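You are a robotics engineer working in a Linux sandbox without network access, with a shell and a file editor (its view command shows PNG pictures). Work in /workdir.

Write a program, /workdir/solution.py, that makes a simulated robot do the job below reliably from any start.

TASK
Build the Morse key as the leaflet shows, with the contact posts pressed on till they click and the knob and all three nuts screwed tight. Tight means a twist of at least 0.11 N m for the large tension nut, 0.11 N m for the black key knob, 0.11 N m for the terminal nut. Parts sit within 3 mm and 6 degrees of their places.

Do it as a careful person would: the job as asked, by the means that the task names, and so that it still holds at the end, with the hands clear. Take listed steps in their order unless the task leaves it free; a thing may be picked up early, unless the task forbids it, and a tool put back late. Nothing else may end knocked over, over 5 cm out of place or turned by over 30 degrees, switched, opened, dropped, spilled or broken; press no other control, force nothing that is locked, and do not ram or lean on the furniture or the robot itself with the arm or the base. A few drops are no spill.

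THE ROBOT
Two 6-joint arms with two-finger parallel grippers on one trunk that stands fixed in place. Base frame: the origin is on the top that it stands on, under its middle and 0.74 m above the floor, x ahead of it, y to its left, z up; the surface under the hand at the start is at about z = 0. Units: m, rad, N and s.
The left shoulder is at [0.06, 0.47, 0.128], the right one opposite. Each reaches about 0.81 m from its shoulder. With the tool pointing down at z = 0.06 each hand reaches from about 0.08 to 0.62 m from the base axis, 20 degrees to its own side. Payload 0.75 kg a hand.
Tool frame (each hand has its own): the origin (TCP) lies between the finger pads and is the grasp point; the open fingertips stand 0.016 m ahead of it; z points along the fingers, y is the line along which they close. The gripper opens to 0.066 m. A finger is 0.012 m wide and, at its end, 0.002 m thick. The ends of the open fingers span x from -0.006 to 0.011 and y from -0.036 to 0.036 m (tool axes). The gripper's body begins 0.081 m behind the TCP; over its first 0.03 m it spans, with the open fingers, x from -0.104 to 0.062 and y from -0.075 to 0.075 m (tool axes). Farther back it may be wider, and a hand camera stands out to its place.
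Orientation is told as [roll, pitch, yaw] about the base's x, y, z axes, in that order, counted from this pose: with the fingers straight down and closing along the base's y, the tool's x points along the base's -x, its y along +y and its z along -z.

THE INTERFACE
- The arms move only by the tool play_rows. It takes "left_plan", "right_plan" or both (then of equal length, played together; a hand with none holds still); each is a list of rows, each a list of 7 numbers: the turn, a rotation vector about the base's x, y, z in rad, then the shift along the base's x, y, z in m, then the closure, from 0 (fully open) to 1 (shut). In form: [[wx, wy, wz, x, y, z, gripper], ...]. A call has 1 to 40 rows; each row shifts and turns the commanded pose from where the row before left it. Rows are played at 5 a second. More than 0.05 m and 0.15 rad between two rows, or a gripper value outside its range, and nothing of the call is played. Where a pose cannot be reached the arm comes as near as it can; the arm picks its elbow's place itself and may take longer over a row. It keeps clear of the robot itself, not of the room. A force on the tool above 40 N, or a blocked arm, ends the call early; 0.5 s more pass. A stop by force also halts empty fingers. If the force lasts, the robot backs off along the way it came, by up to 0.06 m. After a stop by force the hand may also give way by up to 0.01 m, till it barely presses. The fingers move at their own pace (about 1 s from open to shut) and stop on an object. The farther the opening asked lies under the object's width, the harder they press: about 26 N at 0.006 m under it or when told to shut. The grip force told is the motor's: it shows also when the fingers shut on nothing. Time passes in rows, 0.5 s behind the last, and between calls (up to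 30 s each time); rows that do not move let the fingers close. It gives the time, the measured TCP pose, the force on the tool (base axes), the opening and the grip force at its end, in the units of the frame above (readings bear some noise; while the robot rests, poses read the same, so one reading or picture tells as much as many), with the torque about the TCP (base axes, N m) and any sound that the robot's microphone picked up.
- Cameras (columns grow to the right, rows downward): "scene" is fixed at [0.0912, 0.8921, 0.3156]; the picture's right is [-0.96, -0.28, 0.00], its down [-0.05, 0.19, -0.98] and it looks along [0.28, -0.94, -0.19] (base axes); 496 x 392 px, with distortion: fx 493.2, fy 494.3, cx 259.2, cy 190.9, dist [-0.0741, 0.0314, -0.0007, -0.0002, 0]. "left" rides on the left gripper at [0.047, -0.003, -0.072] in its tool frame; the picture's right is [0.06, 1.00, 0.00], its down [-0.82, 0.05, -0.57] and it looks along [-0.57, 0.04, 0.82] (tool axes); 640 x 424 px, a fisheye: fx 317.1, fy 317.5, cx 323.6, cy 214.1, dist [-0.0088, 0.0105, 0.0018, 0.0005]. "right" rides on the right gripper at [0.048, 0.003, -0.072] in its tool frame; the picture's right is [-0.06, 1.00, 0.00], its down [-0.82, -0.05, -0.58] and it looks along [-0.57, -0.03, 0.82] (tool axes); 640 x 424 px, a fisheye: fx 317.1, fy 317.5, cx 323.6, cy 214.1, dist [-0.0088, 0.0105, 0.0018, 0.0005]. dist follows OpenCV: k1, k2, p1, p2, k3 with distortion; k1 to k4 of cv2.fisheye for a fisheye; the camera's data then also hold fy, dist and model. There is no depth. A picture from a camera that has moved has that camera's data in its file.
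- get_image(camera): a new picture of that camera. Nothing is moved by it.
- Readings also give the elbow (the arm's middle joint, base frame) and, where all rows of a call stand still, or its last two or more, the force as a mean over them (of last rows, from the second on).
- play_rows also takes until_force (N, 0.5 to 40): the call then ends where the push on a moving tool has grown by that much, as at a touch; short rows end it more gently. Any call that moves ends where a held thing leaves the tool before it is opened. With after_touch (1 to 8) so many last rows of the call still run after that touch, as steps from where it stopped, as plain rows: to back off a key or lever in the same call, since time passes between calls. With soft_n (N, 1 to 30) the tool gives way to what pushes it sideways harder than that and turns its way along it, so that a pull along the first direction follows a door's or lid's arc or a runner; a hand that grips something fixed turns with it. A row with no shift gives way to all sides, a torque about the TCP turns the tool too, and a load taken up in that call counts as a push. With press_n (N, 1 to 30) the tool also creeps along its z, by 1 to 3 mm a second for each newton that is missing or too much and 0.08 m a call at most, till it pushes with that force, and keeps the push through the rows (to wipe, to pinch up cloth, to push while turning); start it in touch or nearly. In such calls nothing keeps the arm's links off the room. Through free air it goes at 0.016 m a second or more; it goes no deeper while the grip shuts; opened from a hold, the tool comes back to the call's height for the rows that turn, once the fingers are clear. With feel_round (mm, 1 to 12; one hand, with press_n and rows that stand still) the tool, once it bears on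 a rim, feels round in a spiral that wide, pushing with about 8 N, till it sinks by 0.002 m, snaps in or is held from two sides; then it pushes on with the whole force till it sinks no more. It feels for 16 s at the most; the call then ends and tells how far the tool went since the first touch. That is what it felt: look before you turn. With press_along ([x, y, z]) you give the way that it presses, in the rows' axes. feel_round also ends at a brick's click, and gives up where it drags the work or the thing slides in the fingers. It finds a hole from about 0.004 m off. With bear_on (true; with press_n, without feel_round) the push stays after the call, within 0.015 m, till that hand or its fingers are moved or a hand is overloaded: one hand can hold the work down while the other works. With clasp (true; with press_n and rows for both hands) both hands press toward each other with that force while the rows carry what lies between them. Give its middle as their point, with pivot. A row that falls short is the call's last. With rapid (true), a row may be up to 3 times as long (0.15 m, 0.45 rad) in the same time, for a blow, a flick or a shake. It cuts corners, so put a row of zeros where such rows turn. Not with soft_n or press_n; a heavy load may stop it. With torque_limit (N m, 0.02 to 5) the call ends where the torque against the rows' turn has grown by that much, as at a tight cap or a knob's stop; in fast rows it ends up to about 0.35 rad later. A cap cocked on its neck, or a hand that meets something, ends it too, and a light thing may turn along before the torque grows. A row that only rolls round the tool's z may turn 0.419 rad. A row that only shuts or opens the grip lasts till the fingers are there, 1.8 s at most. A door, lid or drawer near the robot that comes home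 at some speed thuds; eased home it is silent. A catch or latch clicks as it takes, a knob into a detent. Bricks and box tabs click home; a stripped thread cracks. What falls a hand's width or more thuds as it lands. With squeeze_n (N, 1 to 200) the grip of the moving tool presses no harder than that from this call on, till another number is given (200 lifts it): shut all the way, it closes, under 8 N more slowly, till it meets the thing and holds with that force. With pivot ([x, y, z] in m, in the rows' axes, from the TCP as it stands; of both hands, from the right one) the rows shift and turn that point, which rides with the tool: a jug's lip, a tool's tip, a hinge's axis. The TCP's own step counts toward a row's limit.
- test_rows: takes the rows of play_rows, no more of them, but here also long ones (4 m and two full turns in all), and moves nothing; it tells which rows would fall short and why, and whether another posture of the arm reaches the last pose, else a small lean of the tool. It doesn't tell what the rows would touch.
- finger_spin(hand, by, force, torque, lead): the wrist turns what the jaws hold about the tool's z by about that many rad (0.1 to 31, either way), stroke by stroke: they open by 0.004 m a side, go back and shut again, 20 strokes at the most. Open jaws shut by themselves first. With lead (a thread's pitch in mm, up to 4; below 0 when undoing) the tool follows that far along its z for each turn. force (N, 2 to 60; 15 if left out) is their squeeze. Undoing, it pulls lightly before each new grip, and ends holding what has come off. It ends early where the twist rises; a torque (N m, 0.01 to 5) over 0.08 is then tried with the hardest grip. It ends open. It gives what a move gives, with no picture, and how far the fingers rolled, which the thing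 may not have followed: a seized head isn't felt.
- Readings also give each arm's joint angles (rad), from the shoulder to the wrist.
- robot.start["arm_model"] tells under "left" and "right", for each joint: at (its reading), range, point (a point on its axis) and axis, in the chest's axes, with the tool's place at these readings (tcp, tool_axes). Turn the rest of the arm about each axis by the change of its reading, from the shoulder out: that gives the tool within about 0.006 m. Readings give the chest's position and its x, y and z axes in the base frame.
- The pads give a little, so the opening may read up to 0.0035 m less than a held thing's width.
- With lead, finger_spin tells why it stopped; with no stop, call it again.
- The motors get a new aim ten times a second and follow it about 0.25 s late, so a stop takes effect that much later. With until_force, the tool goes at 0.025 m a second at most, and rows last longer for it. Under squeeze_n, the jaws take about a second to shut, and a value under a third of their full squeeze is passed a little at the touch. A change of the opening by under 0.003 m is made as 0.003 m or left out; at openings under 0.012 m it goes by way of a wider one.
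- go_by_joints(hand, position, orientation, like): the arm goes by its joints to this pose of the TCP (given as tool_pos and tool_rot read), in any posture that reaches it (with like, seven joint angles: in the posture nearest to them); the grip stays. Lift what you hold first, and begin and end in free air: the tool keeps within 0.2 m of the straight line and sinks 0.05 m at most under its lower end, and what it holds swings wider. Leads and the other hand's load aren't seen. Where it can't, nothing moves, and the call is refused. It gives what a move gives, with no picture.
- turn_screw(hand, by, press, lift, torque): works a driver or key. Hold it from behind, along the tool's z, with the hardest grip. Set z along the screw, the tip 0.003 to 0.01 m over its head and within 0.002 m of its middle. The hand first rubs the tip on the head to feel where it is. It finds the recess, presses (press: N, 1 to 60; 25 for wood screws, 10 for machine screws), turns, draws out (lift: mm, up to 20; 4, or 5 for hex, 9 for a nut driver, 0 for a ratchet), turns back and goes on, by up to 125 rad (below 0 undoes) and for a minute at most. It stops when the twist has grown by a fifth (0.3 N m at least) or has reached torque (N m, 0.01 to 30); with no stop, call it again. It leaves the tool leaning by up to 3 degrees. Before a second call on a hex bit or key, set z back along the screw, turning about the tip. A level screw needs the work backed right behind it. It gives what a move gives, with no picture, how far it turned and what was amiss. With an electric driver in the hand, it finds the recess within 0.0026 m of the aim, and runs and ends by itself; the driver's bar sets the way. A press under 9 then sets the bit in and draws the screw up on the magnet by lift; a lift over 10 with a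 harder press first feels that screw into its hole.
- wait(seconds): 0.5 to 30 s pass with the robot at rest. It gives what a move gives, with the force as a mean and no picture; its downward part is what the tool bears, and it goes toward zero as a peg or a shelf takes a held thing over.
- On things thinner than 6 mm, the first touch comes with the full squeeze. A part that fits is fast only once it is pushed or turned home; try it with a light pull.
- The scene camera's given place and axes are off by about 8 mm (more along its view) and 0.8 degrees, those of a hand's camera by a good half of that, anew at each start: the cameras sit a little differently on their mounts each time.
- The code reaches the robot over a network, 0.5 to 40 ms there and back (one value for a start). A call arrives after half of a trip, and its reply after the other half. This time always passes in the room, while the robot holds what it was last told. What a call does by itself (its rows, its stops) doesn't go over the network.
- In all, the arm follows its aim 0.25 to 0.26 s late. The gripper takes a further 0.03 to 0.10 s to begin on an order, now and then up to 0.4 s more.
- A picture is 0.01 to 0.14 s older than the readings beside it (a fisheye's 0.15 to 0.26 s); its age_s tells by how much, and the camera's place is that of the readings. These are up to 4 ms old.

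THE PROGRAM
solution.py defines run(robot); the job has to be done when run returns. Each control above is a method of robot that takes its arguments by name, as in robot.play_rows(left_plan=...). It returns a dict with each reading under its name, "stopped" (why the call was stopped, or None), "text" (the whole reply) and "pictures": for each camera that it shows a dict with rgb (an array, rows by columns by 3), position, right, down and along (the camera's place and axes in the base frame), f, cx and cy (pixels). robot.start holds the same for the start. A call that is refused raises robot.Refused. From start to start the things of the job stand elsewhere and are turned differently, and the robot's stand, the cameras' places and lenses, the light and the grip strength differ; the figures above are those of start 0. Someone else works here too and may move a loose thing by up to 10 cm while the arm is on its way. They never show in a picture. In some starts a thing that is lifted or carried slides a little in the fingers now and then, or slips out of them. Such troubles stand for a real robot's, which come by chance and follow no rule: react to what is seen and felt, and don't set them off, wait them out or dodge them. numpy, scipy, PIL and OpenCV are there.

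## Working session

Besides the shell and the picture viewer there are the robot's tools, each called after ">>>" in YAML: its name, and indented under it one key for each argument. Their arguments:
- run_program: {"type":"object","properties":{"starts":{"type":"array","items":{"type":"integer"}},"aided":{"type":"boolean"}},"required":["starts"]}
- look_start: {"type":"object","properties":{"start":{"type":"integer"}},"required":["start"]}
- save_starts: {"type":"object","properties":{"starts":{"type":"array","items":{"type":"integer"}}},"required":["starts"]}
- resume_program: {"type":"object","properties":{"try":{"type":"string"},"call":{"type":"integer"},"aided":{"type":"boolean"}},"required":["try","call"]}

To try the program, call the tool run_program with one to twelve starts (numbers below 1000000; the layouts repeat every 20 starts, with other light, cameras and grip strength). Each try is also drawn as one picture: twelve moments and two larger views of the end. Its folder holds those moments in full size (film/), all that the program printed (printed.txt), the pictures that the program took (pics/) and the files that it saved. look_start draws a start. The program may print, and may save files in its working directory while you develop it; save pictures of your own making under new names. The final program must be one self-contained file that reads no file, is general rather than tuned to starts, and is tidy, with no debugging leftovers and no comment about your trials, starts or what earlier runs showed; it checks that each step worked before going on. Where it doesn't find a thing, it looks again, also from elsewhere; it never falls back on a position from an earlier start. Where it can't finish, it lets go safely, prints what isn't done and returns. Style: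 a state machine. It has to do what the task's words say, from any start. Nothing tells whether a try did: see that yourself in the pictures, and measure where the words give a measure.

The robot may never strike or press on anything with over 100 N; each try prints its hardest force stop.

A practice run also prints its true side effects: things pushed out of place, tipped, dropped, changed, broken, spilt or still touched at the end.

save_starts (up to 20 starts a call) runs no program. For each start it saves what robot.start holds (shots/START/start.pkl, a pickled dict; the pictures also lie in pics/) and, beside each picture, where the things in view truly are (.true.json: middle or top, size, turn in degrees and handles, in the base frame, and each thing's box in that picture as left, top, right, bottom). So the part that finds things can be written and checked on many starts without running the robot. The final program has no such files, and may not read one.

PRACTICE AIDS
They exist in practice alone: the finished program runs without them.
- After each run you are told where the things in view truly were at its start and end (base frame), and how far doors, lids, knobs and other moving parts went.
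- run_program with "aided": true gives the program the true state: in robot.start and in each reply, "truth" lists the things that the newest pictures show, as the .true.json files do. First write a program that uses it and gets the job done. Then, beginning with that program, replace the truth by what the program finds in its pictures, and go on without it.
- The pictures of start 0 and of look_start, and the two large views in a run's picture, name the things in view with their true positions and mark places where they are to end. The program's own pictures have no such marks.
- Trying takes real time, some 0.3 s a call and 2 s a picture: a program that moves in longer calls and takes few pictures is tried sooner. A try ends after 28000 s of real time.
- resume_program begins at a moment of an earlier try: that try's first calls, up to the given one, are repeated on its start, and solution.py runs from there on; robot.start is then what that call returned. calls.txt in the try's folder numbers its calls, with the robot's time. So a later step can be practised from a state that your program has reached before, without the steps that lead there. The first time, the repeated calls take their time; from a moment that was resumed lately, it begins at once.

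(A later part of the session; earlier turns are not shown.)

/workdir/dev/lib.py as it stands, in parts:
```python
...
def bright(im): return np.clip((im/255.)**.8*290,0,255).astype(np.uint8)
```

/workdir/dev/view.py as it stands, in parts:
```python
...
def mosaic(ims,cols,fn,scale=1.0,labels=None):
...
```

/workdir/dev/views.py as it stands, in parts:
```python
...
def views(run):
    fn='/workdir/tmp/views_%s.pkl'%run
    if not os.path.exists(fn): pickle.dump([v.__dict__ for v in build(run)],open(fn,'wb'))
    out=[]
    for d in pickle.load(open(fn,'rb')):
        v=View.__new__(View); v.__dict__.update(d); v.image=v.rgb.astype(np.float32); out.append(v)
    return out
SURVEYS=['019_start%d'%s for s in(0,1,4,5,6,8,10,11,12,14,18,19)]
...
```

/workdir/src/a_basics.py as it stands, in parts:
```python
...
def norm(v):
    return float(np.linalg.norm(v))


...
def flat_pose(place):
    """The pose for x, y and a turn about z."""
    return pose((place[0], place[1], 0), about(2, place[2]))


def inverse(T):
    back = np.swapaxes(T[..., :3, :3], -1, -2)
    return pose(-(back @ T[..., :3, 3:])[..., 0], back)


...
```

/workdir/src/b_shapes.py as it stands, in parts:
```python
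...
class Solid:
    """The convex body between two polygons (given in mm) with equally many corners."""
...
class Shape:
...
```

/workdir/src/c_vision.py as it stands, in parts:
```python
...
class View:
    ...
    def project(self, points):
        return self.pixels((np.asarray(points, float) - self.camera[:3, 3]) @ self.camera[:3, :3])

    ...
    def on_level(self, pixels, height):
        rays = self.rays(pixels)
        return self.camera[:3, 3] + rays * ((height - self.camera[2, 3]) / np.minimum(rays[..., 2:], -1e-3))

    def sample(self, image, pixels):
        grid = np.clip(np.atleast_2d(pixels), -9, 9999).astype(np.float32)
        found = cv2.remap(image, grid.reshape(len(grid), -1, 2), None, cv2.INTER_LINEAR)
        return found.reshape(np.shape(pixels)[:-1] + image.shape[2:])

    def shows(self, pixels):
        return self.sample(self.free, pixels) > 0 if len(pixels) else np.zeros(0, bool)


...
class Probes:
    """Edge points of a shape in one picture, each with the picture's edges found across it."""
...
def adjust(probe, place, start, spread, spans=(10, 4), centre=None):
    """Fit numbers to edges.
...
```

```bash
cd /workdir; cat dev/lib.py dev/views.py dev/devlib.py dev/exp.py dev/mock.py dev/view.py; cat solution.py
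```

```text
"""Loads all src modules into one namespace (as the built solution has them)."""
import glob,os
os.environ.setdefault('OPENBLAS_NUM_THREADS','1')
for _f in sorted(glob.glob('/workdir/src/*.py')):
    exec(compile(open(_f).read(),_f,'exec'),globals())
import os
np.set_printoptions(precision=2,suppress=True,linewidth=200)
def draw(view,items,scale=2,crop=None,rot=False):
    """items: (shape, pose in camera frame[, colour])"""
    im=cv2.resize(view.rgb,None,fx=scale,fy=scale,interpolation=cv2.INTER_CUBIC)
    for it in items:
        sh,L=it[:2]; col=it[2] if len(it)>2 else (255,0,255)
        idx=sh.seen_from(inverse(L)[:3,3]); uv=view.pixels(apply(L,sh.edges[idx,0]))
        for u in uv[view.shows(uv)]:
            cv2.circle(im,tuple(np.round(((u+0.5)*scale-0.5)*8).astype(int)),7,col,-1,cv2.LINE_AA,3)
    if crop is not None:
        c,w=crop; im=cv2.getRectSubPix(im,(int(2*w*scale),)*2,tuple(float(x) for x in (np.array(c)+0.5)*scale))
    return im[::-1,::-1].copy() if rot else im
def look_at(view,c,half,n,up=Z,T=None):
    """pinhole crop centred on world point c; half-width in m at that point"""
    T=view.camera if T is None else T
    d=unit(c-T[:3,3]); r=unit(np.cross(d,up+1e-3*T[:3,1])); dn=np.cross(d,r)
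    u,w=np.meshgrid(np.linspace(-half,half,n),np.linspace(-half,half,n))
    pts=c+u[...,None]*r+w[...,None]*dn
    im=cv2.remap(view.rgb,view.pixels(apply(inverse(T),pts)).astype(np.float32),None,cv2.INTER_CUBIC)
    def proj(P):
        q=P-T[:3,3]; s=norm(c-T[:3,3])/(q@d)
        return np.stack([q@r*s,q@dn*s],-1)/half*(n-1)/2+(n-1)/2
    return im,proj
def bright(im): return np.clip((im/255.)**.8*290,0,255).astype(np.uint8)
"""Registered views from a run's log, cached."""
from lib import *
from devlib import load
import pickle
class Fake:
    def __init__(s,start): s.start=start
def build(run):
    L=load('/workdir/runs/'+run); rb=Fake(L[0]['r']); cal=Calibration(); H={h:Hand(rb,h,cal) for h in('left','right')}
    truth={}; 
    for e in L:
        for t in e['r'].get('truth',[]):
            if 'board' in t['name']: kit=np.array([*t['centre'][:2],0])+(.0005,0,0)
    cal.numbers[:2]=-kit[:2]; last=L[0]['r']; out=[]
    for e in L[1:]:
        if e['name']!='get_image': last=e['r']; continue
        side=e['kw']['camera']; h=H[side]; h.read(last); v=View(e['r']['pictures'][side]); v.gap,v.q,v.side,v.truth,v.told_tool=h.gap,h.q,side,e['r'].get('truth',[]),h.told; out.append(v)
    for side,h in H.items():
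        mine=[v for v in out if v.side==side][:7]
        if mine: h.fit_mount(mine[:1]); h.fit_mount(mine,(12,6,3))
    for rep in range(2):
        for v in out:
            h=H[v.side]; h.q,h.gap=v.q,v.gap; v.camera=h.tool@h.mount
            if rep==0: h.mask_fingers(v)
            v.ok=register(h,v); v.tool=h.tool; v.mount=h.mount; v.base=cal.base(); v.robot=cal.robot(); v.arm=h.arm
    for v in out:
        v.truth=[dict(t,centre=np.array(t['centre'])-kit) for t in v.truth]; v.image=None
    return out
def views(run):
    fn='/workdir/tmp/views_%s.pkl'%run
    if not os.path.exists(fn): pickle.dump([v.__dict__ for v in build(run)],open(fn,'wb'))
    out=[]
    for d in pickle.load(open(fn,'rb')):
        v=View.__new__(View); v.__dict__.update(d); v.image=v.rgb.astype(np.float32); out.append(v)
    return out
SURVEYS=['019_start%d'%s for s in(0,1,4,5,6,8,10,11,12,14,18,19)]
CLOSE=['005_start%d'%s for s in(2,3,4,8,12,18)]
def ortho(V,z,x0,x1,y0,y1,cell):
    x,y=np.meshgrid(np.arange(x1,x0,-cell),np.arange(y1,y0,-cell),indexing='ij'); P=np.stack([x,y,0*x+z],-1)*MM; best=np.full(x.shape,9.); out=np.zeros(x.shape+(3,),np.uint8)
    for v in V:
        px=v.project(P); d=np.linalg.norm(P[...,:2]-v.camera[:2,3],axis=-1)+.3*v.camera[2,3]; use=v.shows(px)&(d<best); out[use]=v.sample(v.rgb,px)[use]; best[use]=d[use]
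    return out
"""Development helpers: a logging wrapper and plain motion."""
import numpy as np, time, pickle, cv2
from scipy.spatial.transform import Rotation as Rot
R0=np.diag([-1.,1.,-1.])
def rot(v): return Rot.from_rotvec(v).as_matrix()
def logr(R): return Rot.from_matrix(R).as_rotvec()
def pose(r,h):
    return np.array(r[h+'_tool_pos'],float), Rot.from_euler('xyz',r[h+'_tool_rot']).as_matrix()@R0
def ori(yaw=0,lean=0,side=0):
    """yaw about z; lean>0: fingers point toward the view's far side."""
    return rot([0,0,yaw])@rot([0,-lean,0])@rot([side,0,0])@R0
class Logged:
    def __init__(s,robot):
        s._r=robot; s.start=robot.start; s.Refused=robot.Refused; s.count=-1; s.tag=''; s.file=open('log.pkl','wb')
        s._add('start',{},robot.start,0)
    def _add(s,name,kw,r,dt):
        q={k:v for k,v in r.items() if k not in('pictures',)}
        q['pictures']={c:{a:(cv2.imencode('.png',b,[cv2.IMWRITE_PNG_COMPRESSION,1])[1].tobytes() if a=='rgb' else b) for a,b in p.items()} for c,p in r['pictures'].items()}
        e=dict(name=name,kw=kw,r=q,dt=dt,tag=s.tag); s.last=r; s.count+=1
        pickle.dump(e,s.file); s.file.flush()
    def __getattr__(s,name):
        f=getattr(s._r,name)
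        def g(**kw):
            t=time.time(); r=f(**kw); s._add(name,kw,r,time.time()-t); return r
        return g
def load(run,pictures=True):
    log=[]; f=open(run+'/log.pkl','rb')
    while True:
        try: e=pickle.load(f)
        except Exception: break
        log+=e if isinstance(e,list) else [e]
    if not pictures: return log
    for e in log:
        for p in e['r']['pictures'].values():
            p['rgb']=cv2.imdecode(np.frombuffer(p['rgb'],np.uint8),cv2.IMREAD_COLOR)
    return log
class Hand:
    def __init__(s,robot,h):
        s.robot=robot; s.h=h; s.r=robot.start; s.cp,s.cR=pose(s.r,h); s.g=0.0
    @property
    def p(s): return pose(s.r,s.h)[0]
    @property
    def R(s): return pose(s.r,s.h)[1]
    def play(s,rows,**kw):
        s.r=s.robot.play_rows(**{s.h+'_plan':[[float(x) for x in r] for r in rows]},**kw); return s.r
    def go(s,p,R=None,g=None,step=0.04,rest=0,**kw):
        if g is not None: s.g=g
        p0,Ra=s.p,s.R
        if R is None: R=Ra
        w=logr(R@Ra.T); d=np.array(p)-p0
        n=int(max(1,np.ceil(np.linalg.norm(d)/step),np.ceil(np.linalg.norm(w)/0.14)))
        return s.play([list(w/n)+list(d/n)+[s.g]]*n+[[0]*6+[s.g]]*rest,**kw)
    def grip(s,g,**kw):
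        s.g=g; return s.play([[0]*6+[g]],**kw)
    def pic(s):
        return s.robot.get_image(camera=s.h)
def things(r,name): return [t for t in r['truth'] if t['name']==name]
def proj(p,P):
    R=np.array([p['right'],p['down'],p['along']]); X=(np.asarray(P,float)-p['position'])@R.T
    r=np.hypot(X[...,0],X[...,1])+1e-12; th=np.arctan2(r,X[...,2]); k=p['dist']; t2=th*th
    d=th*(1+t2*(k[0]+t2*(k[1]+t2*(k[2]+t2*k[3]))))/r
    return np.stack([p['f']*d*X[...,0]+p['cx'],p['fy']*d*X[...,1]+p['cy']],-1)
"""Shared scaffolding for skill experiments (aided)."""
from lib import *
from devlib import Logged
import pickle,time
U=np.r_[[1/DEG]*3,[1000]*3]
def brief(r):
    keep=[l for l in r['text'].split('\n') if not any(k in l.split(':')[0] for k in('clock','left_','right_','chest','joints allow'))]
    return ' | '.join(keep)
class Rig:
    def __init__(s,robot,state=None):
        s.robot=robot; s.cal=Calibration(); s.H={h:Hand(robot,h,s.cal) for h in('left','right')}; s.truth={}; s.n=0
        s.note(robot.start)
        s.kit=np.array([*s.find('morse key base',False)['centre'][:2],0]); s.cal.numbers[:2]=-s.kit[:2]
    def note(s,r):
        names={t['name'] for t in r.get('truth',[])}
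        for n in names: s.truth[n]=[t for t in r['truth'] if t['name']==n]
    def find(s,name,rel=True,k=0):
        t=dict(s.truth[name][k])
        if rel: t['centre']=np.array(t['centre'])-s.kit
        return t
    def tell(s,name):
        s.note(s.robot.log[-1]['r']); return ' '.join('%s z%s yaw%d tilt%d'%((np.array(t['centre'])-s.kit)*1e3,t['foot_top_z'],t['yaw'],t['tilt']) for t in s.truth[name])
    def travel(s,h,T,z=.13):
        if h.tool[2,3]<z-.01: h.drive(h.line(shifted(h.tool,Z*(z-h.tool[2,3])),.03),rest=0)
        G=shifted(T,Z*max(0,z-T[2,3])); q=h.angles(G); n=int(np.abs(q-h.q).sum()/.2)+1
        path=[h.q+(q-h.q)*(k+1)/n for k in range(n)]
        if T[2,3]<z: path+=[h.angles(shifted(T,(G[:3,3]-T[:3,3])*a)) for a in(.66,.33,.1,0)]
        h.drive(path,rest=2)
    def look(s,h,screens=(),save=None,items=()):
        v=h.picture(); s.note(s.robot.log[-1]['r']); h.mask_fingers(v); ok=register(h,v,screens)
        print('   look',ok,len(v.support),v.support.mean().round(2),v.step*U)
        return v
    def calibrate(s,h):
        sg=1 if h.side=='left' else -1; V=[]
        for p,yaw,gap in(((0,sg*.14,.2),0,.066),((0,sg*.1,.15),-sg*1.5,.03),((.04,sg*.03,.13),-sg*.5,.015),((-.03,sg*.06,.12),-sg*2.2,.066)):
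            h.closure=1-gap/OPEN; s.travel(h,pose(p,tool_axes(yaw,.15))); v=h.picture(); v.q=h.q; V.append(v)
            if len(V)==1: h.fit_mount(V)
        print(h.side,'mount',h.fit_mount(V,(12,6,3)))
        q,g=h.q,h.gap
        for v in V:
            h.q,h.gap=v.q,v.gap; v.camera=h.tool@h.mount; h.mask_fingers(v); print('  ',register(h,v),len(v.support),v.support.mean().round(2),v.step*U)
        h.q,h.gap=q,g
    def park(s,h):
        sg=1 if h.side=='left' else -1; s.travel(h,pose(np.array([.27,sg*.42,.2])-s.kit,tool_axes()),.2)
    def save(s,fn='state.pkl'):
        pickle.dump((s.cal,s.kit,s.truth,{k:(h.mount,h.slack,h.closure) for k,h in s.H.items()}),open(fn,'wb'))
def wrap(body):
    def run(robot):
        robot=Logged(robot); t=time.time()
        try: body(robot)
        finally: robot.save(); print('real %.0f s'%(time.time()-t))
    return run
def fit_held(h,v,kind,guess,spread=np.array([2*DEG,4*DEG,.01*DEG,2*MM,.7*MM,1.2*MM])):
    place=lambda x:[inverse(h.mount)@moved(guess,x)]
    probe=lambda P,span:[Probes(v,kind.shape,P[0],span,any_contrast,h.finger_poses())]
    x,cov,sup=adjust(probe,place,np.zeros(6),spread,(14,8,4))
    print('   held',x*U,np.sqrt(np.diag(cov))*U,sup[0].mean().round(2),'gap %.1f'%(h.gap*1e3))
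    return moved(guess,x)
def snap(r,h,v,items,name,w=110):
    r.n+=1; c=v.pixels(apply(inverse(h.mount),(0,0,.018)))
    cv2.imwrite('s%02d_%s.png'%(r.n,name),np.hstack([bright(draw(v,it,1.5,(c,w),True)) for it in([],items)])[...,::-1])
def settle(h,G,point=(0,0,.012),**kw):
    n=len(h.robot.log); ok=h.settle(G,point,**kw); e=step_between(G@pose(point),h.tool@pose(point))*U
    print('   settle',ok,len(h.robot.log)-n,e)
def pick(r,h,kind,yaw,tip,k=0,x=.001,gap=None,spin=0):
    """upright part; tip = fingertip height over its underside"""
    for it in range(3):
        t=r.find(kind.name,k=k); P=pose(np.r_[t['centre'][:2],t['centre'][2]-kind.height/2],about(2,(t['yaw']*DEG+spin)))
        R=tool_axes(yaw); G=pose(P[:3,3]+Z*(tip+.016)-R[:,0]*x,R); h.closure=1-(kind.grip_width+.014)/OPEN
        r.travel(h,shifted(G,Z*.04),.11); r.look(h)
        if norm(r.find(kind.name,k=k)['centre']-t['centre'])<.002: break
    h.drive(h.line(shifted(G,Z*.006),.012)); settle(h,G)
    h.grip(0); print('   gripped',h.gap,brief(h.reply)); T=h.tool
    h.drive(h.line(shifted(T,Z*.04)),rest=2); v=h.picture(); held=fit_held(h,v,kind,inverse(T)@P); snap(r,h,v,[(kind.shape,inverse(h.mount)@held)],'held')
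    return held
def hover(r,h,kind,held,seat,yaw,over,screens=(),off=(0,0,0)):
    R=tool_axes(yaw); R=turn_onto(R@held[:3,2],Z)@R
    G=pose(np.array(seat)+off-R@held[:3,3],R)
    r.travel(h,shifted(G,Z*(over+.012)),.125); v=h.picture(); new=fit_held(h,v,kind,held); h.mask_fingers(v); register(h,v,list(screens)+[(kind.shape,h.tool@new)])
    G=pose(np.array(seat)+off-R@new[:3,3],R)
    h.drive(h.line(shifted(G,Z*(over+.003)),.005)); settle(h,shifted(G,Z*over),new[:3,3],tries=10)
    return G,new
def state(r,h,kind,held,seat,tag=''):
    print('   %s'%tag,(apply(h.tool,held[:3,3])-seat)*1e3,'F',h.force,'gap %.1f'%(h.gap*1e3),h.reply['stopped'] or '',brief(h.reply)[:200])
def sink(h,G,point,dz):
    """one small step down by shoulder and elbow"""
    T=h.tool; R=h.calibration.robot()[:3,:3]; J=h.arm.forward(h.calibration.true_angles(h,h.q))[1]; Jp=R@J[3:]-skew(T[:3,:3]@point)@R@J[:3]
    step=np.zeros(6); step[[1,2]]=np.linalg.lstsq(Jp[:,[1,2]],-Z*dz,rcond=None)[0]; h.drive([h.q+step])
def revive(robot,run,fn):
    from devlib import load
    now=robot.start; robot.start=load('/workdir/runs/'+run)[0]['r']; r=Rig(robot)
    r.cal,r.kit,r.truth,hs=pickle.load(open('/workdir/runs/%s/%s'%(run,fn),'rb'))
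    for k,h in r.H.items(): h.calibration=r.cal; h.mount,h.slack,h.closure=hs[k]; h.read(now)
    return r
"""A crude stand-in robot for catching typos before a real run."""
import sys; sys.path.insert(0,'/workdir/dev'); sys.path.insert(0,'/workdir')
from lib import *
from devlib import load
import runpy,os
class Mock:
    class Refused(Exception): pass
    def __init__(s,run):
        s.start=load(run)[0]['r']; s.r=dict(s.start); s.A={h:Arm(s.start,h) for h in('left','right')}; s.n=0
        s.T={h:s.A[h].forward(s.A[h].angles(s.start[h+'_joint angles']))[0] for h in s.A}
    def reply(s):
        s.n+=1
        for h,T in s.T.items():
            q=s.A[h].backward(T); assert q is not None,'out of reach'
            s.r[h+'_tool_pos']=list(T[:3,3]); s.r[h+'_tool_rot']=list(Rotation.from_matrix(T[:3,:3]@TOOL_DOWN).as_euler('xyz')); s.r[h+'_joint angles']=list(np.insert(q*s.A[h].signs,2,0))
        s.r['stopped']=None; s.r['clock']=s.n; s.r['text']=''; return dict(s.r,pictures={})
    def play_rows(s,**kw):
        for h in s.T:
            rows=kw.get(h+'_plan') or []; assert len(rows)<=40
            for row in rows:
                assert norm(row[3:6])<=.05 and (norm(row[:3])<=.15 or norm(row[:2])<.05) and 0<=row[6]<=1,row
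                s.T[h]=moved(s.T[h],np.array(row[:6])); s.r[h+'_finger_gap']=.066*(1-row[6])
        return s.reply()
    def get_image(s,camera): return dict(pictures={camera:s.start['pictures'][camera]},truth=s.start.get('truth',[]))
    def __getattr__(s,n): return lambda **kw:s.reply()
if __name__=='__main__':
    os.makedirs('/tmp/mock',exist_ok=True); os.chdir('/tmp/mock'); m=Mock('/workdir/'+(sys.argv[1] if len(sys.argv)>1 else 'runs/004_start1'))
    runpy.run_path('/workdir/solution.py')['run'](m); print('mock ok',m.n)
import numpy as np, cv2
def mosaic(ims,cols,fn,scale=1.0,labels=None):
    ims=[cv2.resize(i,None,fx=scale,fy=scale,interpolation=cv2.INTER_CUBIC if scale>1 else cv2.INTER_AREA) if scale!=1 else i.copy() for i in ims]
    h=max(i.shape[0] for i in ims); w=max(i.shape[1] for i in ims)
    rows=-(-len(ims)//cols); W=np.zeros((rows*h,cols*w,3),np.uint8)
    for k,i in enumerate(ims):
        i=np.ascontiguousarray(i)
        cv2.putText(i,str(labels[k] if labels else k),(3,14),0,0.5,(255,255,0),1,cv2.LINE_AA)
        W[k//cols*h:k//cols*h+i.shape[0],k%cols*w:k%cols*w+i.shape[1]]=i
    cv2.imwrite(fn,W[...,::-1])
import sys; sys.path.insert(0,'/workdir/dev')
from exp import *
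def run(robot):
    robot=Logged(robot); cal=Calibration(); H={h:Hand(robot,h,cal) for h in('left','right')}; SG={'left':1,'right':-1}
    def go(h,T):
        for k in range(40):
            q=h.angles(T)
            if q[2]>.55: break
            T=shifted(T,.005*unit((apply(cal.robot(),h.arm.shoulder)-T[:3,3])*(1,1,0)))
        n=int(np.abs(q-h.q).sum()/.2)+1; h.drive([h.q+(q-h.q)*(k+1)/n for k in range(n)],rest=2)
    def shot(h,tag):
        robot.tag=tag; v=h.picture(); v.q=h.q; return v
    order=sorted(H,key=lambda s:-SG[s]*H[s].told[1,3]); V={}
    for s in order[::-1]: go(H[s],pose((.27,SG[s]*.22,.28),tool_axes()))
    for s,h in H.items(): V[s]=[shot(h,'over')]; print(h.fit_mount(V[s])); V[s][0].camera=h.tool@h.mount; h.mask_fingers(V[s][0])
    place,score=locate_board([V[s][0] for s in H]); print(place,score,[t['centre'] for t in robot.last['truth'] if 'board' in t['name']])
    T=inverse(flat_pose(place)); cal.numbers[:3]=T[0,3],T[1,3],-place[2]
    for s,h in H.items(): print(register(h,V[s][0]),V[s][0].support.mean().round(2),V[s][0].step[:6]*U)
    for s,h in H.items():
        g=SG[s]; o=H['left' if s=='right' else 'right']; go(o,cal.robot()@pose((.27,-g*.42,.2),tool_axes()))
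        for x,y,yaw,gap in((-.13,.17,0,.066),(-.01,.17,0,.04),(.11,.17,0,.066),(0,.07,-1.57,.02),(0,.19,-1.57,.066),(0,.31,-1.57,.066)):
            h.closure=1-gap/OPEN; go(h,pose((x,g*y,.15),tool_axes(g*yaw))); v=shot(h,'survey'); h.mask_fingers(v); print(s,register(h,v),len(v.support),v.support.mean().round(2),v.step[:6]*U,h.reply['stopped'])
```

View /workdir/tmp/m0.png

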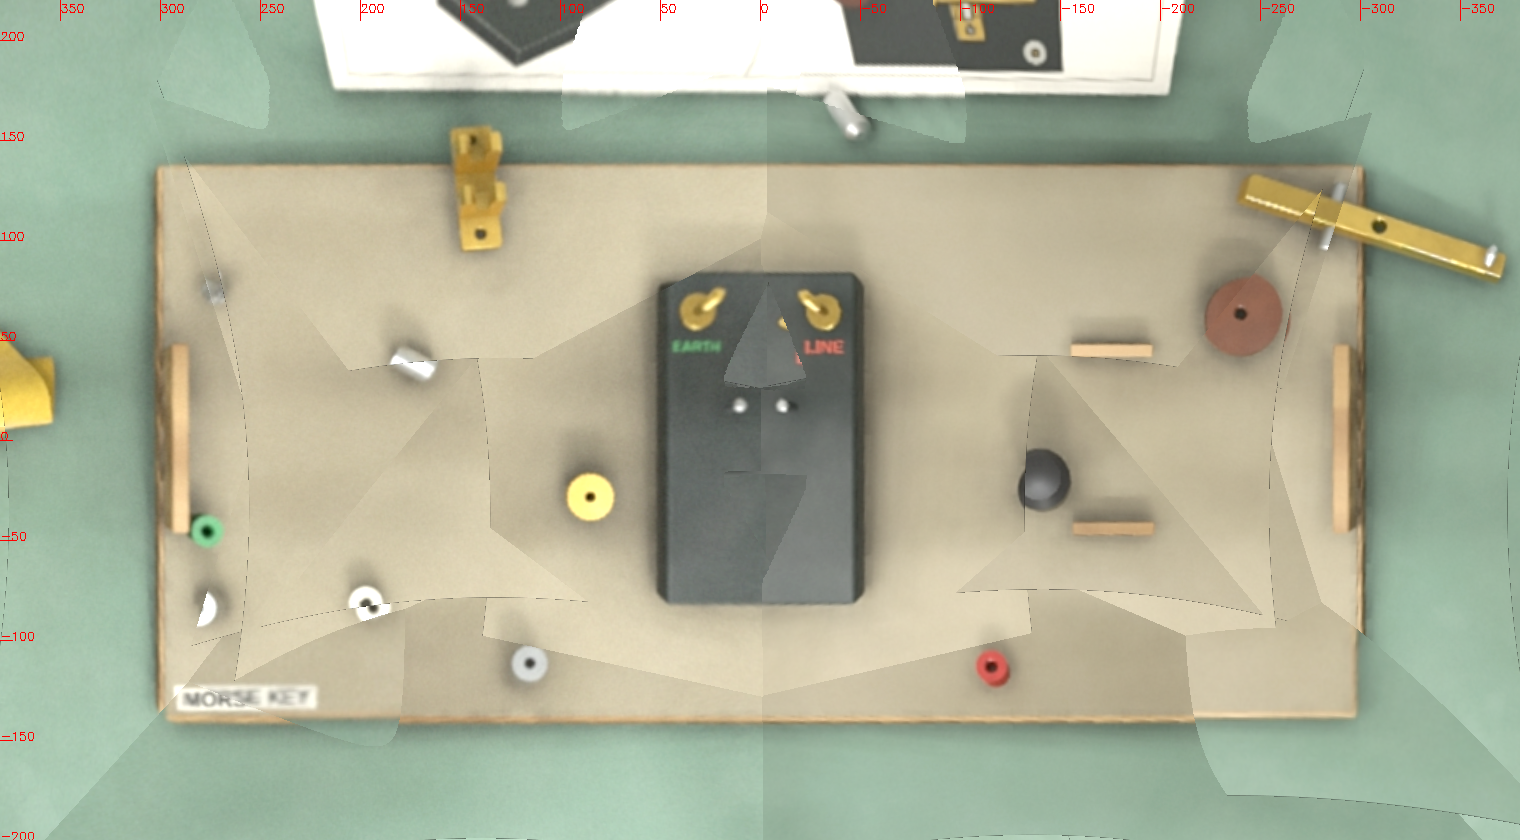

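```bash
cd /workdir/dev; cat > /tmp/t.py <<'E'
import sys; sys.path.insert(0,'/workdir/dev')
from views import *
from view import mosaic
V=views('019_start0')
mosaic([v.rgb for v in V[:8]],3,'/workdir/tmp/m1.png',0.8)
for r in SURVEYS[:3]:
    V=views(r); seen={}
    for v in V:
        for t in v.truth:
            seen[(t['name'],tuple(np.round(t['centre'][:2]*50)))]=t
    print(r)
    for k,t in sorted(seen.items()): print('  ',t['name'],t['centre']*1e3,np.array(t['size'])*1e3,t['yaw'],t['tilt'],t.get('foot_top_z'))
E
python /tmp/t.py | head -60
```

```text
019_start0
   beige job board [-0.5  0.  12. ] [600. 280.  24.] -90.0 0 [0.0, 0.024]
   black key knob [ -24.5 -141.    24. ] [27. 27. 28.] 8.0 0 [0.01, 0.039]
   brass bearing cradle [124.5 142.   27. ] [60. 20. 33.] -175.0 0 [0.01, 0.043]
   brass key lever [ 104.5 -305.    21. ] [ 34. 140.  24.] -14.0 8 [0.0, 0.043]
   brown finger plate [  59.5 -240.    20. ] [40. 40.  4.] -90.0 0 [0.018, 0.023]
   coil spring [ 73.5 273.   20. ] [12. 12. 20.] -106.0 0 [0.01, 0.03]
   contact post [ 36.5 173.   17. ] [14. 14. 20.] -119.0 91 [0.01, 0.024]
   contact post [162.5 -40.    7. ] [14. 14. 20.] -57.0 90 [-0.003, 0.017]Traceback (most recent call last):
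  File "/tmp/t.py", line 12, in <module>
    for k,t in sorted(seen.items()): print('  ',t['name'],t['centre']*1e3,np.array(t['size'])*1e3,t['yaw'],t['tilt'],t.get('foot_top_z'))
                                                                                   ~^^^^^^^^
KeyError: 'size'
```

View /workdir/tmp/m1.png

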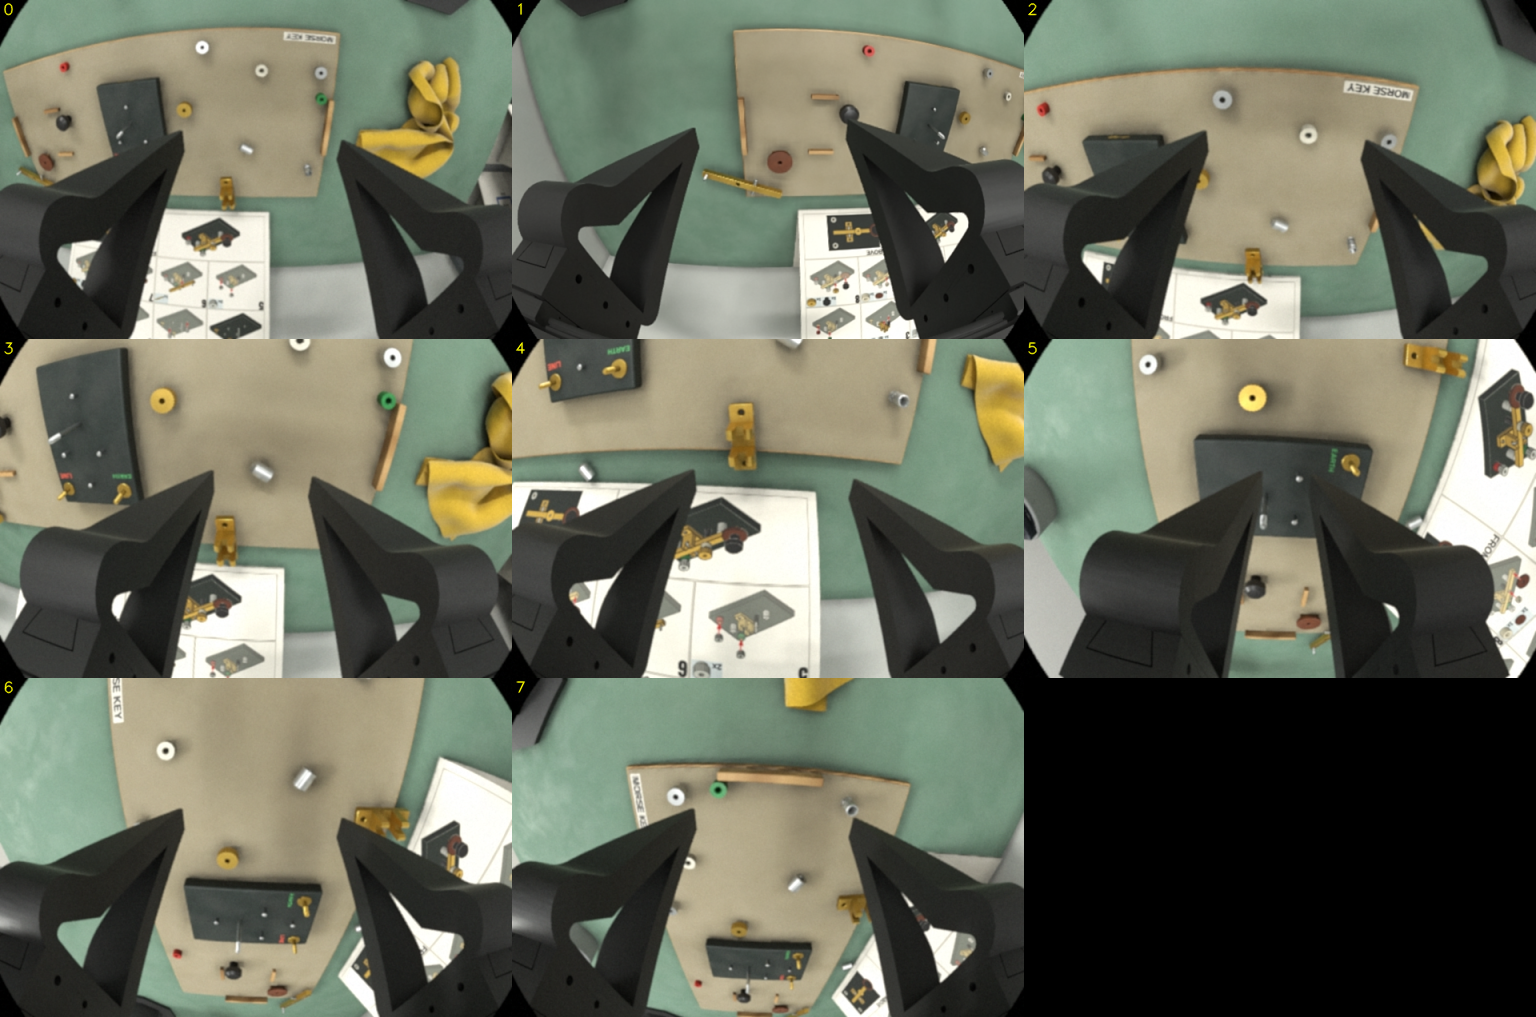

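```bash
cd /workdir/dev; cat > /tmp/t.py <<'E'
import sys; sys.path.insert(0,'/workdir/dev')
from views import *
from view import mosaic
def med(z,x0,x1,y0,y1,cell=.4):
    x,y=np.meshgrid(np.arange(x1,x0,-cell),np.arange(y1,y0,-cell),indexing='ij'); P=np.stack([x,y,0*x+z],-1)*MM
    S=[]
    for r in SURVEYS:
        for v in VV[r]:
            if np.linalg.norm(v.camera[:2,3]-P.reshape(-1,3).mean(0)[:2])>.17 or v.camera[2,3]>.3: continue
            px=v.project(P); im=v.sample(v.rgb,px).astype(np.float32); im[~v.shows(px)]=np.nan; S.append(im)
    im=np.nan_to_num(np.nanmedian(S,0)).astype(np.uint8); im=bright(im)
    for yy in range(-400,400,10):
        if y0<yy<y1: j=int((y1-yy)/cell); im[:6,j]=(255,0,0); cv2.putText(im,str(yy),(j-10,16),0,.25,(255,0,0)) if yy%20==0 else 0
    for xx in range(-400,400,10):
        if x0<xx<x1: j=int((x1-xx)/cell); im[j,:6]=(255,0,0); cv2.putText(im,str(xx),(8,j+3),0,.25,(255,0,0))
    return im
VV={}
for r in SURVEYS:
    VV[r]=views(r)
    for v in VV[r]: v.image=None
mosaic([med(18,-70,90,-310,-140),med(24,-70,90,-320,-250),med(24,-70,90,250,320),med(10,-150,10,200,320)],4,'/workdir/tmp/m1.png')
E
python /tmp/t.py 2>&1 | tail -3
```

```text
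(no output)
```

View /workdir/tmp/m1.png

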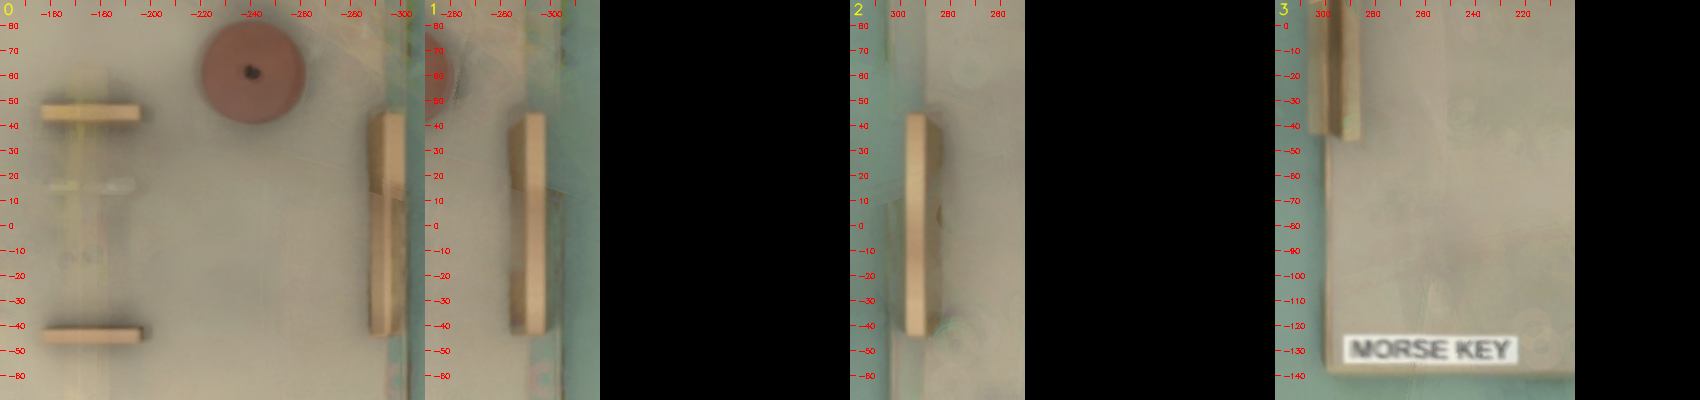

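```bash
cd /workdir/dev; cat > /tmp/t.py <<'E'
import sys; sys.path.insert(0,'/workdir/dev')
from views import *
from view import mosaic
from collections import defaultdict
S=defaultdict(list)
def feat(rgb):
    c=cv2.GaussianBlur(rgb.astype(np.float32),(0,0),.8)+6; L=np.log(c)
    return np.stack([L[...,0]-L[...,1],L[...,2]-L[...,1],np.log(c.mean(-1))],-1)
ims=[]
for r in SURVEYS:
    V=views(r)
    for k,v in enumerate(V):
        f=feat(v.rgb); px=np.stack(np.meshgrid(np.arange(0,640,4),np.arange(0,424,4)),-1).reshape(-1,2).astype(float)
        P=v.on_level(px,.01); ok=v.shows(px); s=v.sample(f,px)
        b=ok&(np.abs(P[:,0])<.13)&(np.abs(P[:,1])<.28)&(np.abs(P[:,1])>.08); t=ok&(((P[:,0]<-.15)&(P[:,0]>-.22)&(np.abs(P[:,1])<.35))|((P[:,1]<-.32)&(P[:,1]>-.4)&(np.abs(P[:,0])<.14)))
        if b.sum()<100: continue
        B=np.median(s[b],0); S['board abs'].append(B); S['board mad'].append(np.percentile(np.abs(s[b]-B),80,axis=0))
        if t.sum()>100: Tb=np.median(s[t],0); S['table'].append(Tb-B); S['table mad'].append(np.percentile(np.abs(s[t]-Tb),80,axis=0))
        for tr in v.truth:
            if 'size' not in tr or 'board' in tr['name'] or v.camera[2,3]>.3: continue
            c=tr['centre']+(0,0,.002); d=np.linalg.norm(c-v.camera[:3,3])
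            if d>.28: continue
            off=np.array([[a,b_,0] for a in(-4,0,4) for b_ in(-4,0,4)])*MM; q=v.project(c+off)
            if v.shows(q).all(): S[tr['name']].append(np.median(v.sample(f,q),0)-B)
        if k==3 and len(ims)<12: ims+=[v.rgb,np.clip((f-B)*(500,400,120)+128,0,255).astype(np.uint8)]
for k,x in S.items(): x=np.array(x); print('%-22s'%k,len(x),np.percentile(x,5,axis=0),np.median(x,0),np.percentile(x,95,axis=0))
mosaic(ims,4,'/workdir/tmp/m1.png',.6)
E
python /tmp/t.py 2>&1 | tail -30
```

```text
board abs              168 [ 0.02 -0.23  4.66] [ 0.06 -0.18  4.81] [ 0.11 -0.13  5.06]
board mad              168 [0.01 0.01 0.11] [0.01 0.01 0.17] [0.01 0.02 0.26]
table                  138 [-0.27  0.04 -0.26] [-0.26  0.05 -0.08] [-0.25  0.06  0.07]
table mad              138 [0.01 0.01 0.02] [0.01 0.01 0.05] [0.02 0.01 0.2 ]
white bush             30 [-0.06  0.08  0.06] [-0.05  0.09  0.34] [-0.04  0.11  0.55]
terminal nut           51 [-0.09  0.14 -0.07] [-0.08  0.17  0.18] [-0.05  0.19  0.65]
brass bearing cradle   37 [ 0.12 -0.76 -0.77] [ 0.15 -0.59 -0.41] [ 0.21 -0.43 -0.13]
green collar           27 [-0.87 -0.37 -0.68] [-0.77 -0.32 -0.5 ] [-0.54 -0.18 -0.2 ]
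contact post           54 [-0.09  0.13 -0.13] [-0.07  0.15  0.15] [-0.07  0.17  0.47]
large tension nut      32 [ 0.04 -0.58 -0.33] [ 0.11 -0.53 -0.01] [ 0.14 -0.43  0.48]
morse key base         48 [-0.16  0.13 -0.78] [-0.14  0.14 -0.69] [-0.12  0.15 -0.57]
coil spring            27 [-0.1   0.1  -0.35] [-0.06  0.12 -0.21] [-0.05  0.15 -0.01]
red collar             27 [ 0.54  0.06 -0.57] [ 0.78  0.1  -0.26] [ 1.    0.14 -0.03]
black key knob         35 [-0.07  0.16 -0.84] [-0.07  0.17 -0.65] [-0.06  0.19 -0.36]
brass key lever        31 [ 0.02 -0.56 -0.33] [ 0.12 -0.52 -0.19] [ 0.13 -0.34  0.3 ]
brown finger plate     36 [ 0.3  -0.05 -0.75] [ 0.32 -0.04 -0.61] [ 0.34 -0.02 -0.5 ]
```

View /workdir/tmp/m1.png

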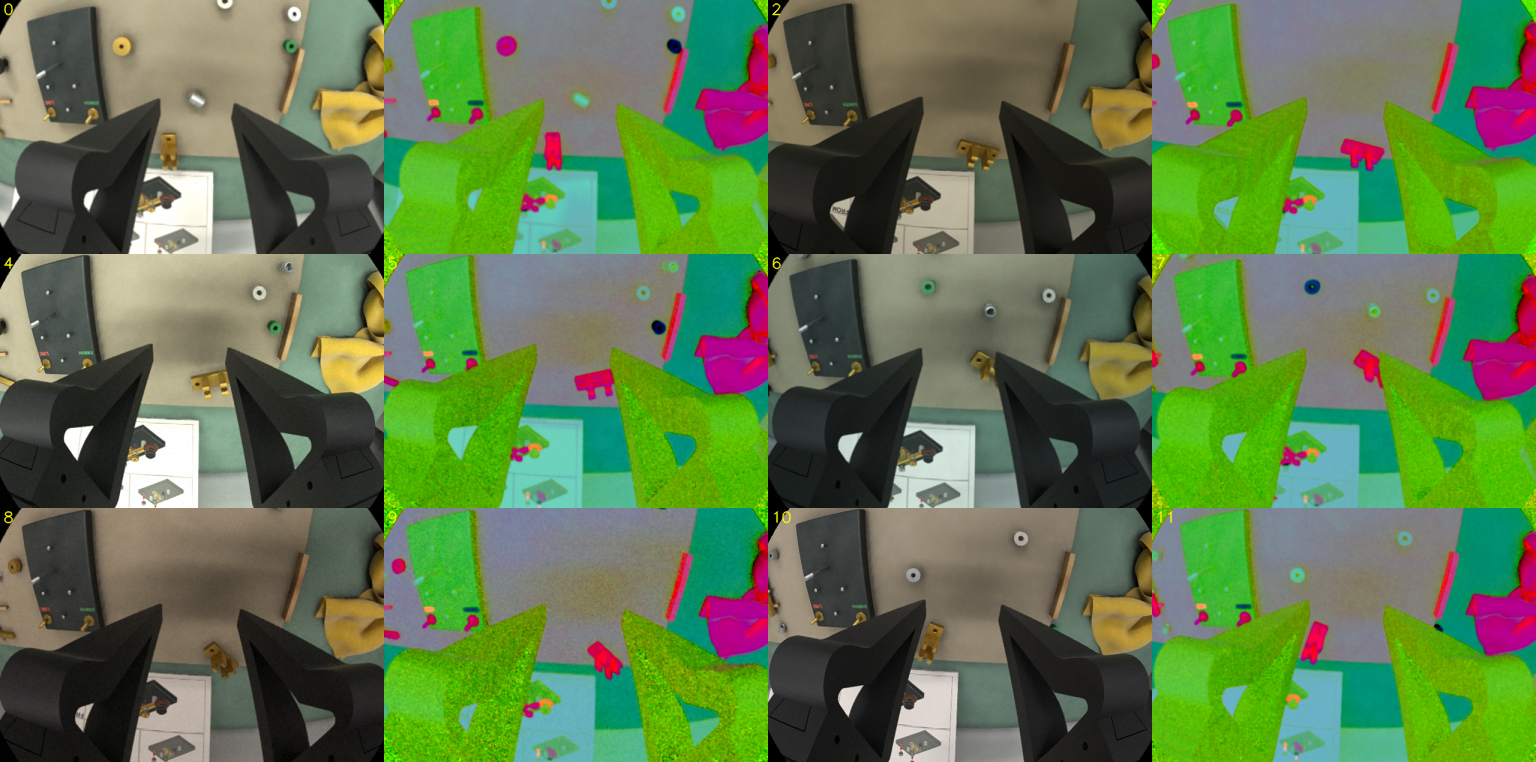

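```bash
cd /workdir/dev; cat > /tmp/t.py <<'E'
import sys; sys.path.insert(0,'/workdir/dev')
from views import *
from view import mosaic
from collections import defaultdict
S=defaultdict(list)
def feat(rgb):
    c=cv2.GaussianBlur(rgb.astype(np.float32),(0,0),.8)+6; L=np.log(c)
    return np.stack([L[...,0]-L[...,1],L[...,2]-L[...,1],np.log(c.mean(-1))],-1)
ims=[]
def sheet(d): return Shape([Solid([(0,-210,0),(2,-210,0),(2,210,0),(0,210,0)],[(d*.6,-210,159),(d*.6+2,-210,159),(d*.6+2,210,159),(d*.6,210,159)],8)])
for r in SURVEYS:
    V=views(r); lf=[t for v in V for t in v.truth if 'leaflet' in t['name']][0]; du=[t for v in V for t in v.truth if 'duster' in t['name']][0]
    for k,v in enumerate(V):
        f=feat(v.rgb); px=np.stack(np.meshgrid(np.arange(0,640,4),np.arange(0,424,4)),-1).reshape(-1,2).astype(float)
        P=v.on_level(px,.01); ok=v.shows(px); s=v.sample(f,px)
        b=ok&(np.abs(P[:,0])<.13)&(np.abs(P[:,1])<.28)&(np.abs(P[:,1])>.08)
        B=np.median(s[b],0)
        for n,pts in dict(handle=[(0,294,24),(0,-294,24)],rest=[(45,-160,18),(-45,-190,18)],side=[(-139.5,y,5) for y in(-100,0,100)]+[(139.5,y,5) for y in(-100,0,100)],paper=[(190,y,10) for y in(-100,0,100)],duster=[du['centre']*1e3]).items():
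            for p in pts:
                q=v.project(np.array([p])*MM)
                if n=='side' and abs(v.camera[0,3])<.19: continue
                if v.shows(q).all() and norm(np.array(p)*MM-v.camera[:3,3])<.3: S[n].append(v.sample(f,q)[0]-B)
    out=[]
    for d in(110,134,160,190):
        sh=sheet(d); x=np.array([.173,lf['centre'][1],0]); use=[v for v in V]
        place=lambda x:[inverse(v.camera)@flat_pose(x) for v in use]
        probe=lambda P,span:[Probes(v,sh,L,span,greener_outside) for v,L in zip(use,P)]
        x,c,sup=adjust(probe,place,x,np.array([.012,.03,.04]),(30,10,4)); out.append((d,(x*(1e3,1e3,57)).round(1),np.concatenate(sup).mean().round(2)))
    print(r[4:],lf['centre']*1e3,lf['size'],lf['yaw'],'duster',du['centre']*1e3,du['size'],du['yaw']); print('    ',*['%d %s %.2f'%o for o in out])
for k,x in S.items(): x=np.array(x); print('%-22s'%k,len(x),np.percentile(x,5,axis=0),np.median(x,0),np.percentile(x,95,axis=0))
E
python /tmp/t.py 2>&1 | tail -30
```

```text
Traceback (most recent call last):
  File "/tmp/t.py", line 29, in <module>
    print(r[4:],lf['centre']*1e3,lf['size'],lf['yaw'],'duster',du['centre']*1e3,du['size'],du['yaw']); print('    ',*['%d %s %.2f'%o for o in out])
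                                                                                ~~^^^^^^^^
KeyError: 'size'
```

```bash
cd /workdir/dev; sed -i "s/du\['size'\],du\['yaw'\]/[(k,x) for k,x in du.items() if k not in('name','centre','box')]/" /tmp/t.py; python /tmp/t.py 2>&1 | tail -30 | cut -c1-260
```

```text
start0 [275.5   5.  133. ] [0.42, 0.193, 0.265] -90.0 duster [-18.5 471.   18. ] [('corners', [[0.23, 0.528, 0.007], [0.413, 0.384, 0.002], [0.5, 0.507, 0.001], [0.326, 0.575, 0.001]]), ('top_z', 0.064), ('own_corners', [[0.282, 0.476, 0.001], [0.23, 0.528, 0.
     110 [180.5   5.3  -0.5] 0.44 134 [180.4   5.6  -0.5] 0.45 160 [180.5   7.2  -0.5] 0.43 190 [180.5   7.5  -0.5] 0.42
start1 [268.5  -4.  133. ] [0.42, 0.193, 0.265] -90.0 duster [-18.5 471.   18. ] [('corners', [[0.18, 0.428, 0.007], [0.363, 0.284, 0.002], [0.45, 0.406, 0.001], [0.277, 0.475, 0.001]]), ('top_z', 0.064), ('own_corners', [[0.232, 0.376, 0.001], [0.18, 0.428, 0
     110 [174.2  -4.2  -0.4] 0.45 134 [174.2  -3.5  -0.4] 0.46 160 [174.3  -6.7  -0.4] 0.43 190 [174.3  -8.   -0.4] 0.42
start4 [271.5 -17.  133. ] [0.42, 0.193, 0.265] -90.0 duster [-18.5 471.   18. ] [('corners', [[0.23, 0.428, 0.007], [0.413, 0.284, 0.002], [0.5, 0.406, 0.001], [0.327, 0.475, 0.001]]), ('top_z', 0.064), ('own_corners', [[0.282, 0.376, 0.001], [0.23, 0.428, 0.
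     110 [177.2 -17.6   0.2] 0.42 134 [177.2 -17.1   0.2] 0.42 160 [177.3 -20.3   0.2] 0.42 190 [177.3 -21.8   0.2] 0.41
start5 [278.5  -2.  133. ] [0.42, 0.193, 0.265] -90.0 duster [-18.5 471.   18. ] [('corners', [[0.18, 0.428, 0.007], [0.363, 0.284, 0.002], [0.45, 0.407, 0.001], [0.277, 0.475, 0.001]]), ('top_z', 0.064), ('own_corners', [[0.232, 0.376, 0.001], [0.18, 0.428, 0
     110 [184.   -2.8   0.1] 0.47 134 [184.   -2.7   0.1] 0.46 160 [184.1  -5.2   0.1] 0.45 190 [184.1  -6.4   0.1] 0.44
start6 [264.5   0.  133. ] [0.42, 0.193, 0.265] -90.0 duster [-18.5 471.   18. ] [('corners', [[0.18, 0.428, 0.007], [0.363, 0.284, 0.002], [0.45, 0.406, 0.001], [0.277, 0.475, 0.001]]), ('top_z', 0.064), ('own_corners', [[0.232, 0.376, 0.001], [0.18, 0.428, 0
     110 [169.6  -1.3   0. ] 0.46 134 [169.5  -0.9  -0. ] 0.45 160 [169.6  -3.4  -0.1] 0.44 190 [169.6  -4.3  -0.1] 0.43
start8 [266.5 -36.  133. ] [0.42, 0.193, 0.265] -89.0 duster [-18.5 471.   18. ] [('corners', [[0.18, 0.528, 0.007], [0.363, 0.384, 0.002], [0.45, 0.507, 0.001], [0.276, 0.575, 0.001]]), ('top_z', 0.064), ('own_corners', [[0.232, 0.476, 0.001], [0.18, 0.528, 0
     110 [171.8 -36.4   0.4] 0.49 134 [171.7 -36.4   0.4] 0.49 160 [171.8 -35.7   0.5] 0.46 190 [171.8 -35.3   0.4] 0.46
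start10 [263.5  58.  133. ] [0.42, 0.193, 0.265] -93.0 duster [-18.5 471.   18. ] [('corners', [[0.23, 0.528, 0.007], [0.413, 0.384, 0.002], [0.5, 0.507, 0.001], [0.326, 0.575, 0.001]]), ('top_z', 0.064), ('own_corners', [[0.282, 0.476, 0.001], [0.23, 0.528, 0
     110 [169.2  62.1  -2.9] 0.44 134 [169.1  62.5  -2.9] 0.45 160 [169.2  63.6  -3. ] 0.42 190 [169.4  65.4  -3. ] 0.43
start11 [264.5   0.  133. ] [0.42, 0.193, 0.265] -90.0 duster [-18.5 471.   18. ] [('corners', [[0.18, 0.428, 0.007], [0.363, 0.284, 0.002], [0.45, 0.407, 0.001], [0.277, 0.475, 0.001]]), ('top_z', 0.064), ('own_corners', [[0.232, 0.376, 0.001], [0.18, 0.428, 
     110 [169.5  -1.9   0. ] 0.42 134 [169.4  -1.8   0. ] 0.42 160 [169.5  -3.6  -0. ] 0.42 190 [169.5  -4.8  -0. ] 0.41
start12 [264.5   0.  133. ] [0.42, 0.193, 0.265] -90.0 duster [-18.5 471.   18. ] [('corners', [[0.23, 0.578, 0.007], [0.413, 0.434, 0.002], [0.5, 0.557, 0.001], [0.326, 0.625, 0.001]]), ('top_z', 0.064), ('own_corners', [[0.282, 0.526, 0.001], [0.23, 0.578, 0
     110 [169.8  -0.3   0. ] 0.46 134 [169.8  -0.3   0.1] 0.46 160 [169.9   0.8   0. ] 0.42 190 [169.9   3.2   0.1] 0.44
start14 [271.5  25.  133. ] [0.42, 0.193, 0.265] -91.0 duster [-18.5 471.   18. ] [('corners', [[0.23, 0.478, 0.007], [0.413, 0.334, 0.002], [0.5, 0.456, 0.001], [0.327, 0.525, 0.001]]), ('top_z', 0.064), ('own_corners', [[0.282, 0.426, 0.001], [0.23, 0.478, 0
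     110 [177.   26.6  -1.1] 0.42 134 [176.9  26.6  -1.1] 0.44 160 [176.9  25.7  -1.2] 0.40 190 [177.   25.1  -1.2] 0.40
start18 [261.5   5.  133. ] [0.42, 0.193, 0.265] -90.0 duster [-18.5 471.   18. ] [('corners', [[0.18, 0.378, 0.007], [0.363, 0.234, 0.002], [0.45, 0.357, 0.001], [0.277, 0.425, 0.001]]), ('top_z', 0.064), ('own_corners', [[0.232, 0.326, 0.001], [0.18, 0.378, 
     110 [167.7   5.4  -0.4] 0.44 134 [167.6   3.8  -0.3] 0.46 160 [167.8   2.7  -0.4] 0.43 190 [167.8   1.5  -0.4] 0.42
start19 [259.5   2.  133. ] [0.42, 0.193, 0.265] -88.0 duster [-18.5 471.   18. ] [('corners', [[0.18, 0.528, 0.007], [0.363, 0.384, 0.002], [0.45, 0.507, 0.001], [0.276, 0.575, 0.001]]), ('top_z', 0.064), ('own_corners', [[0.232, 0.476, 0.001], [0.18, 0.528, 
     110 [164.5  -0.9   2.1] 0.49 134 [164.5  -1.3   2.1] 0.49 160 [164.5   0.3   2.1] 0.46 190 [164.5   1.1   2.1] 0.45
handle                 48 [ 0.14 -0.21 -0.17] [ 0.16 -0.16 -0.11] [ 0.2  -0.09  0.02]
paper                  49 [-0.12  0.11 -1.03] [-0.07  0.13 -0.69] [-0.05  0.15  0.51]
rest                   92 [ 0.11 -0.2  -0.2 ] [ 0.15 -0.16 -0.05] [ 0.18 -0.08  0.18]
```

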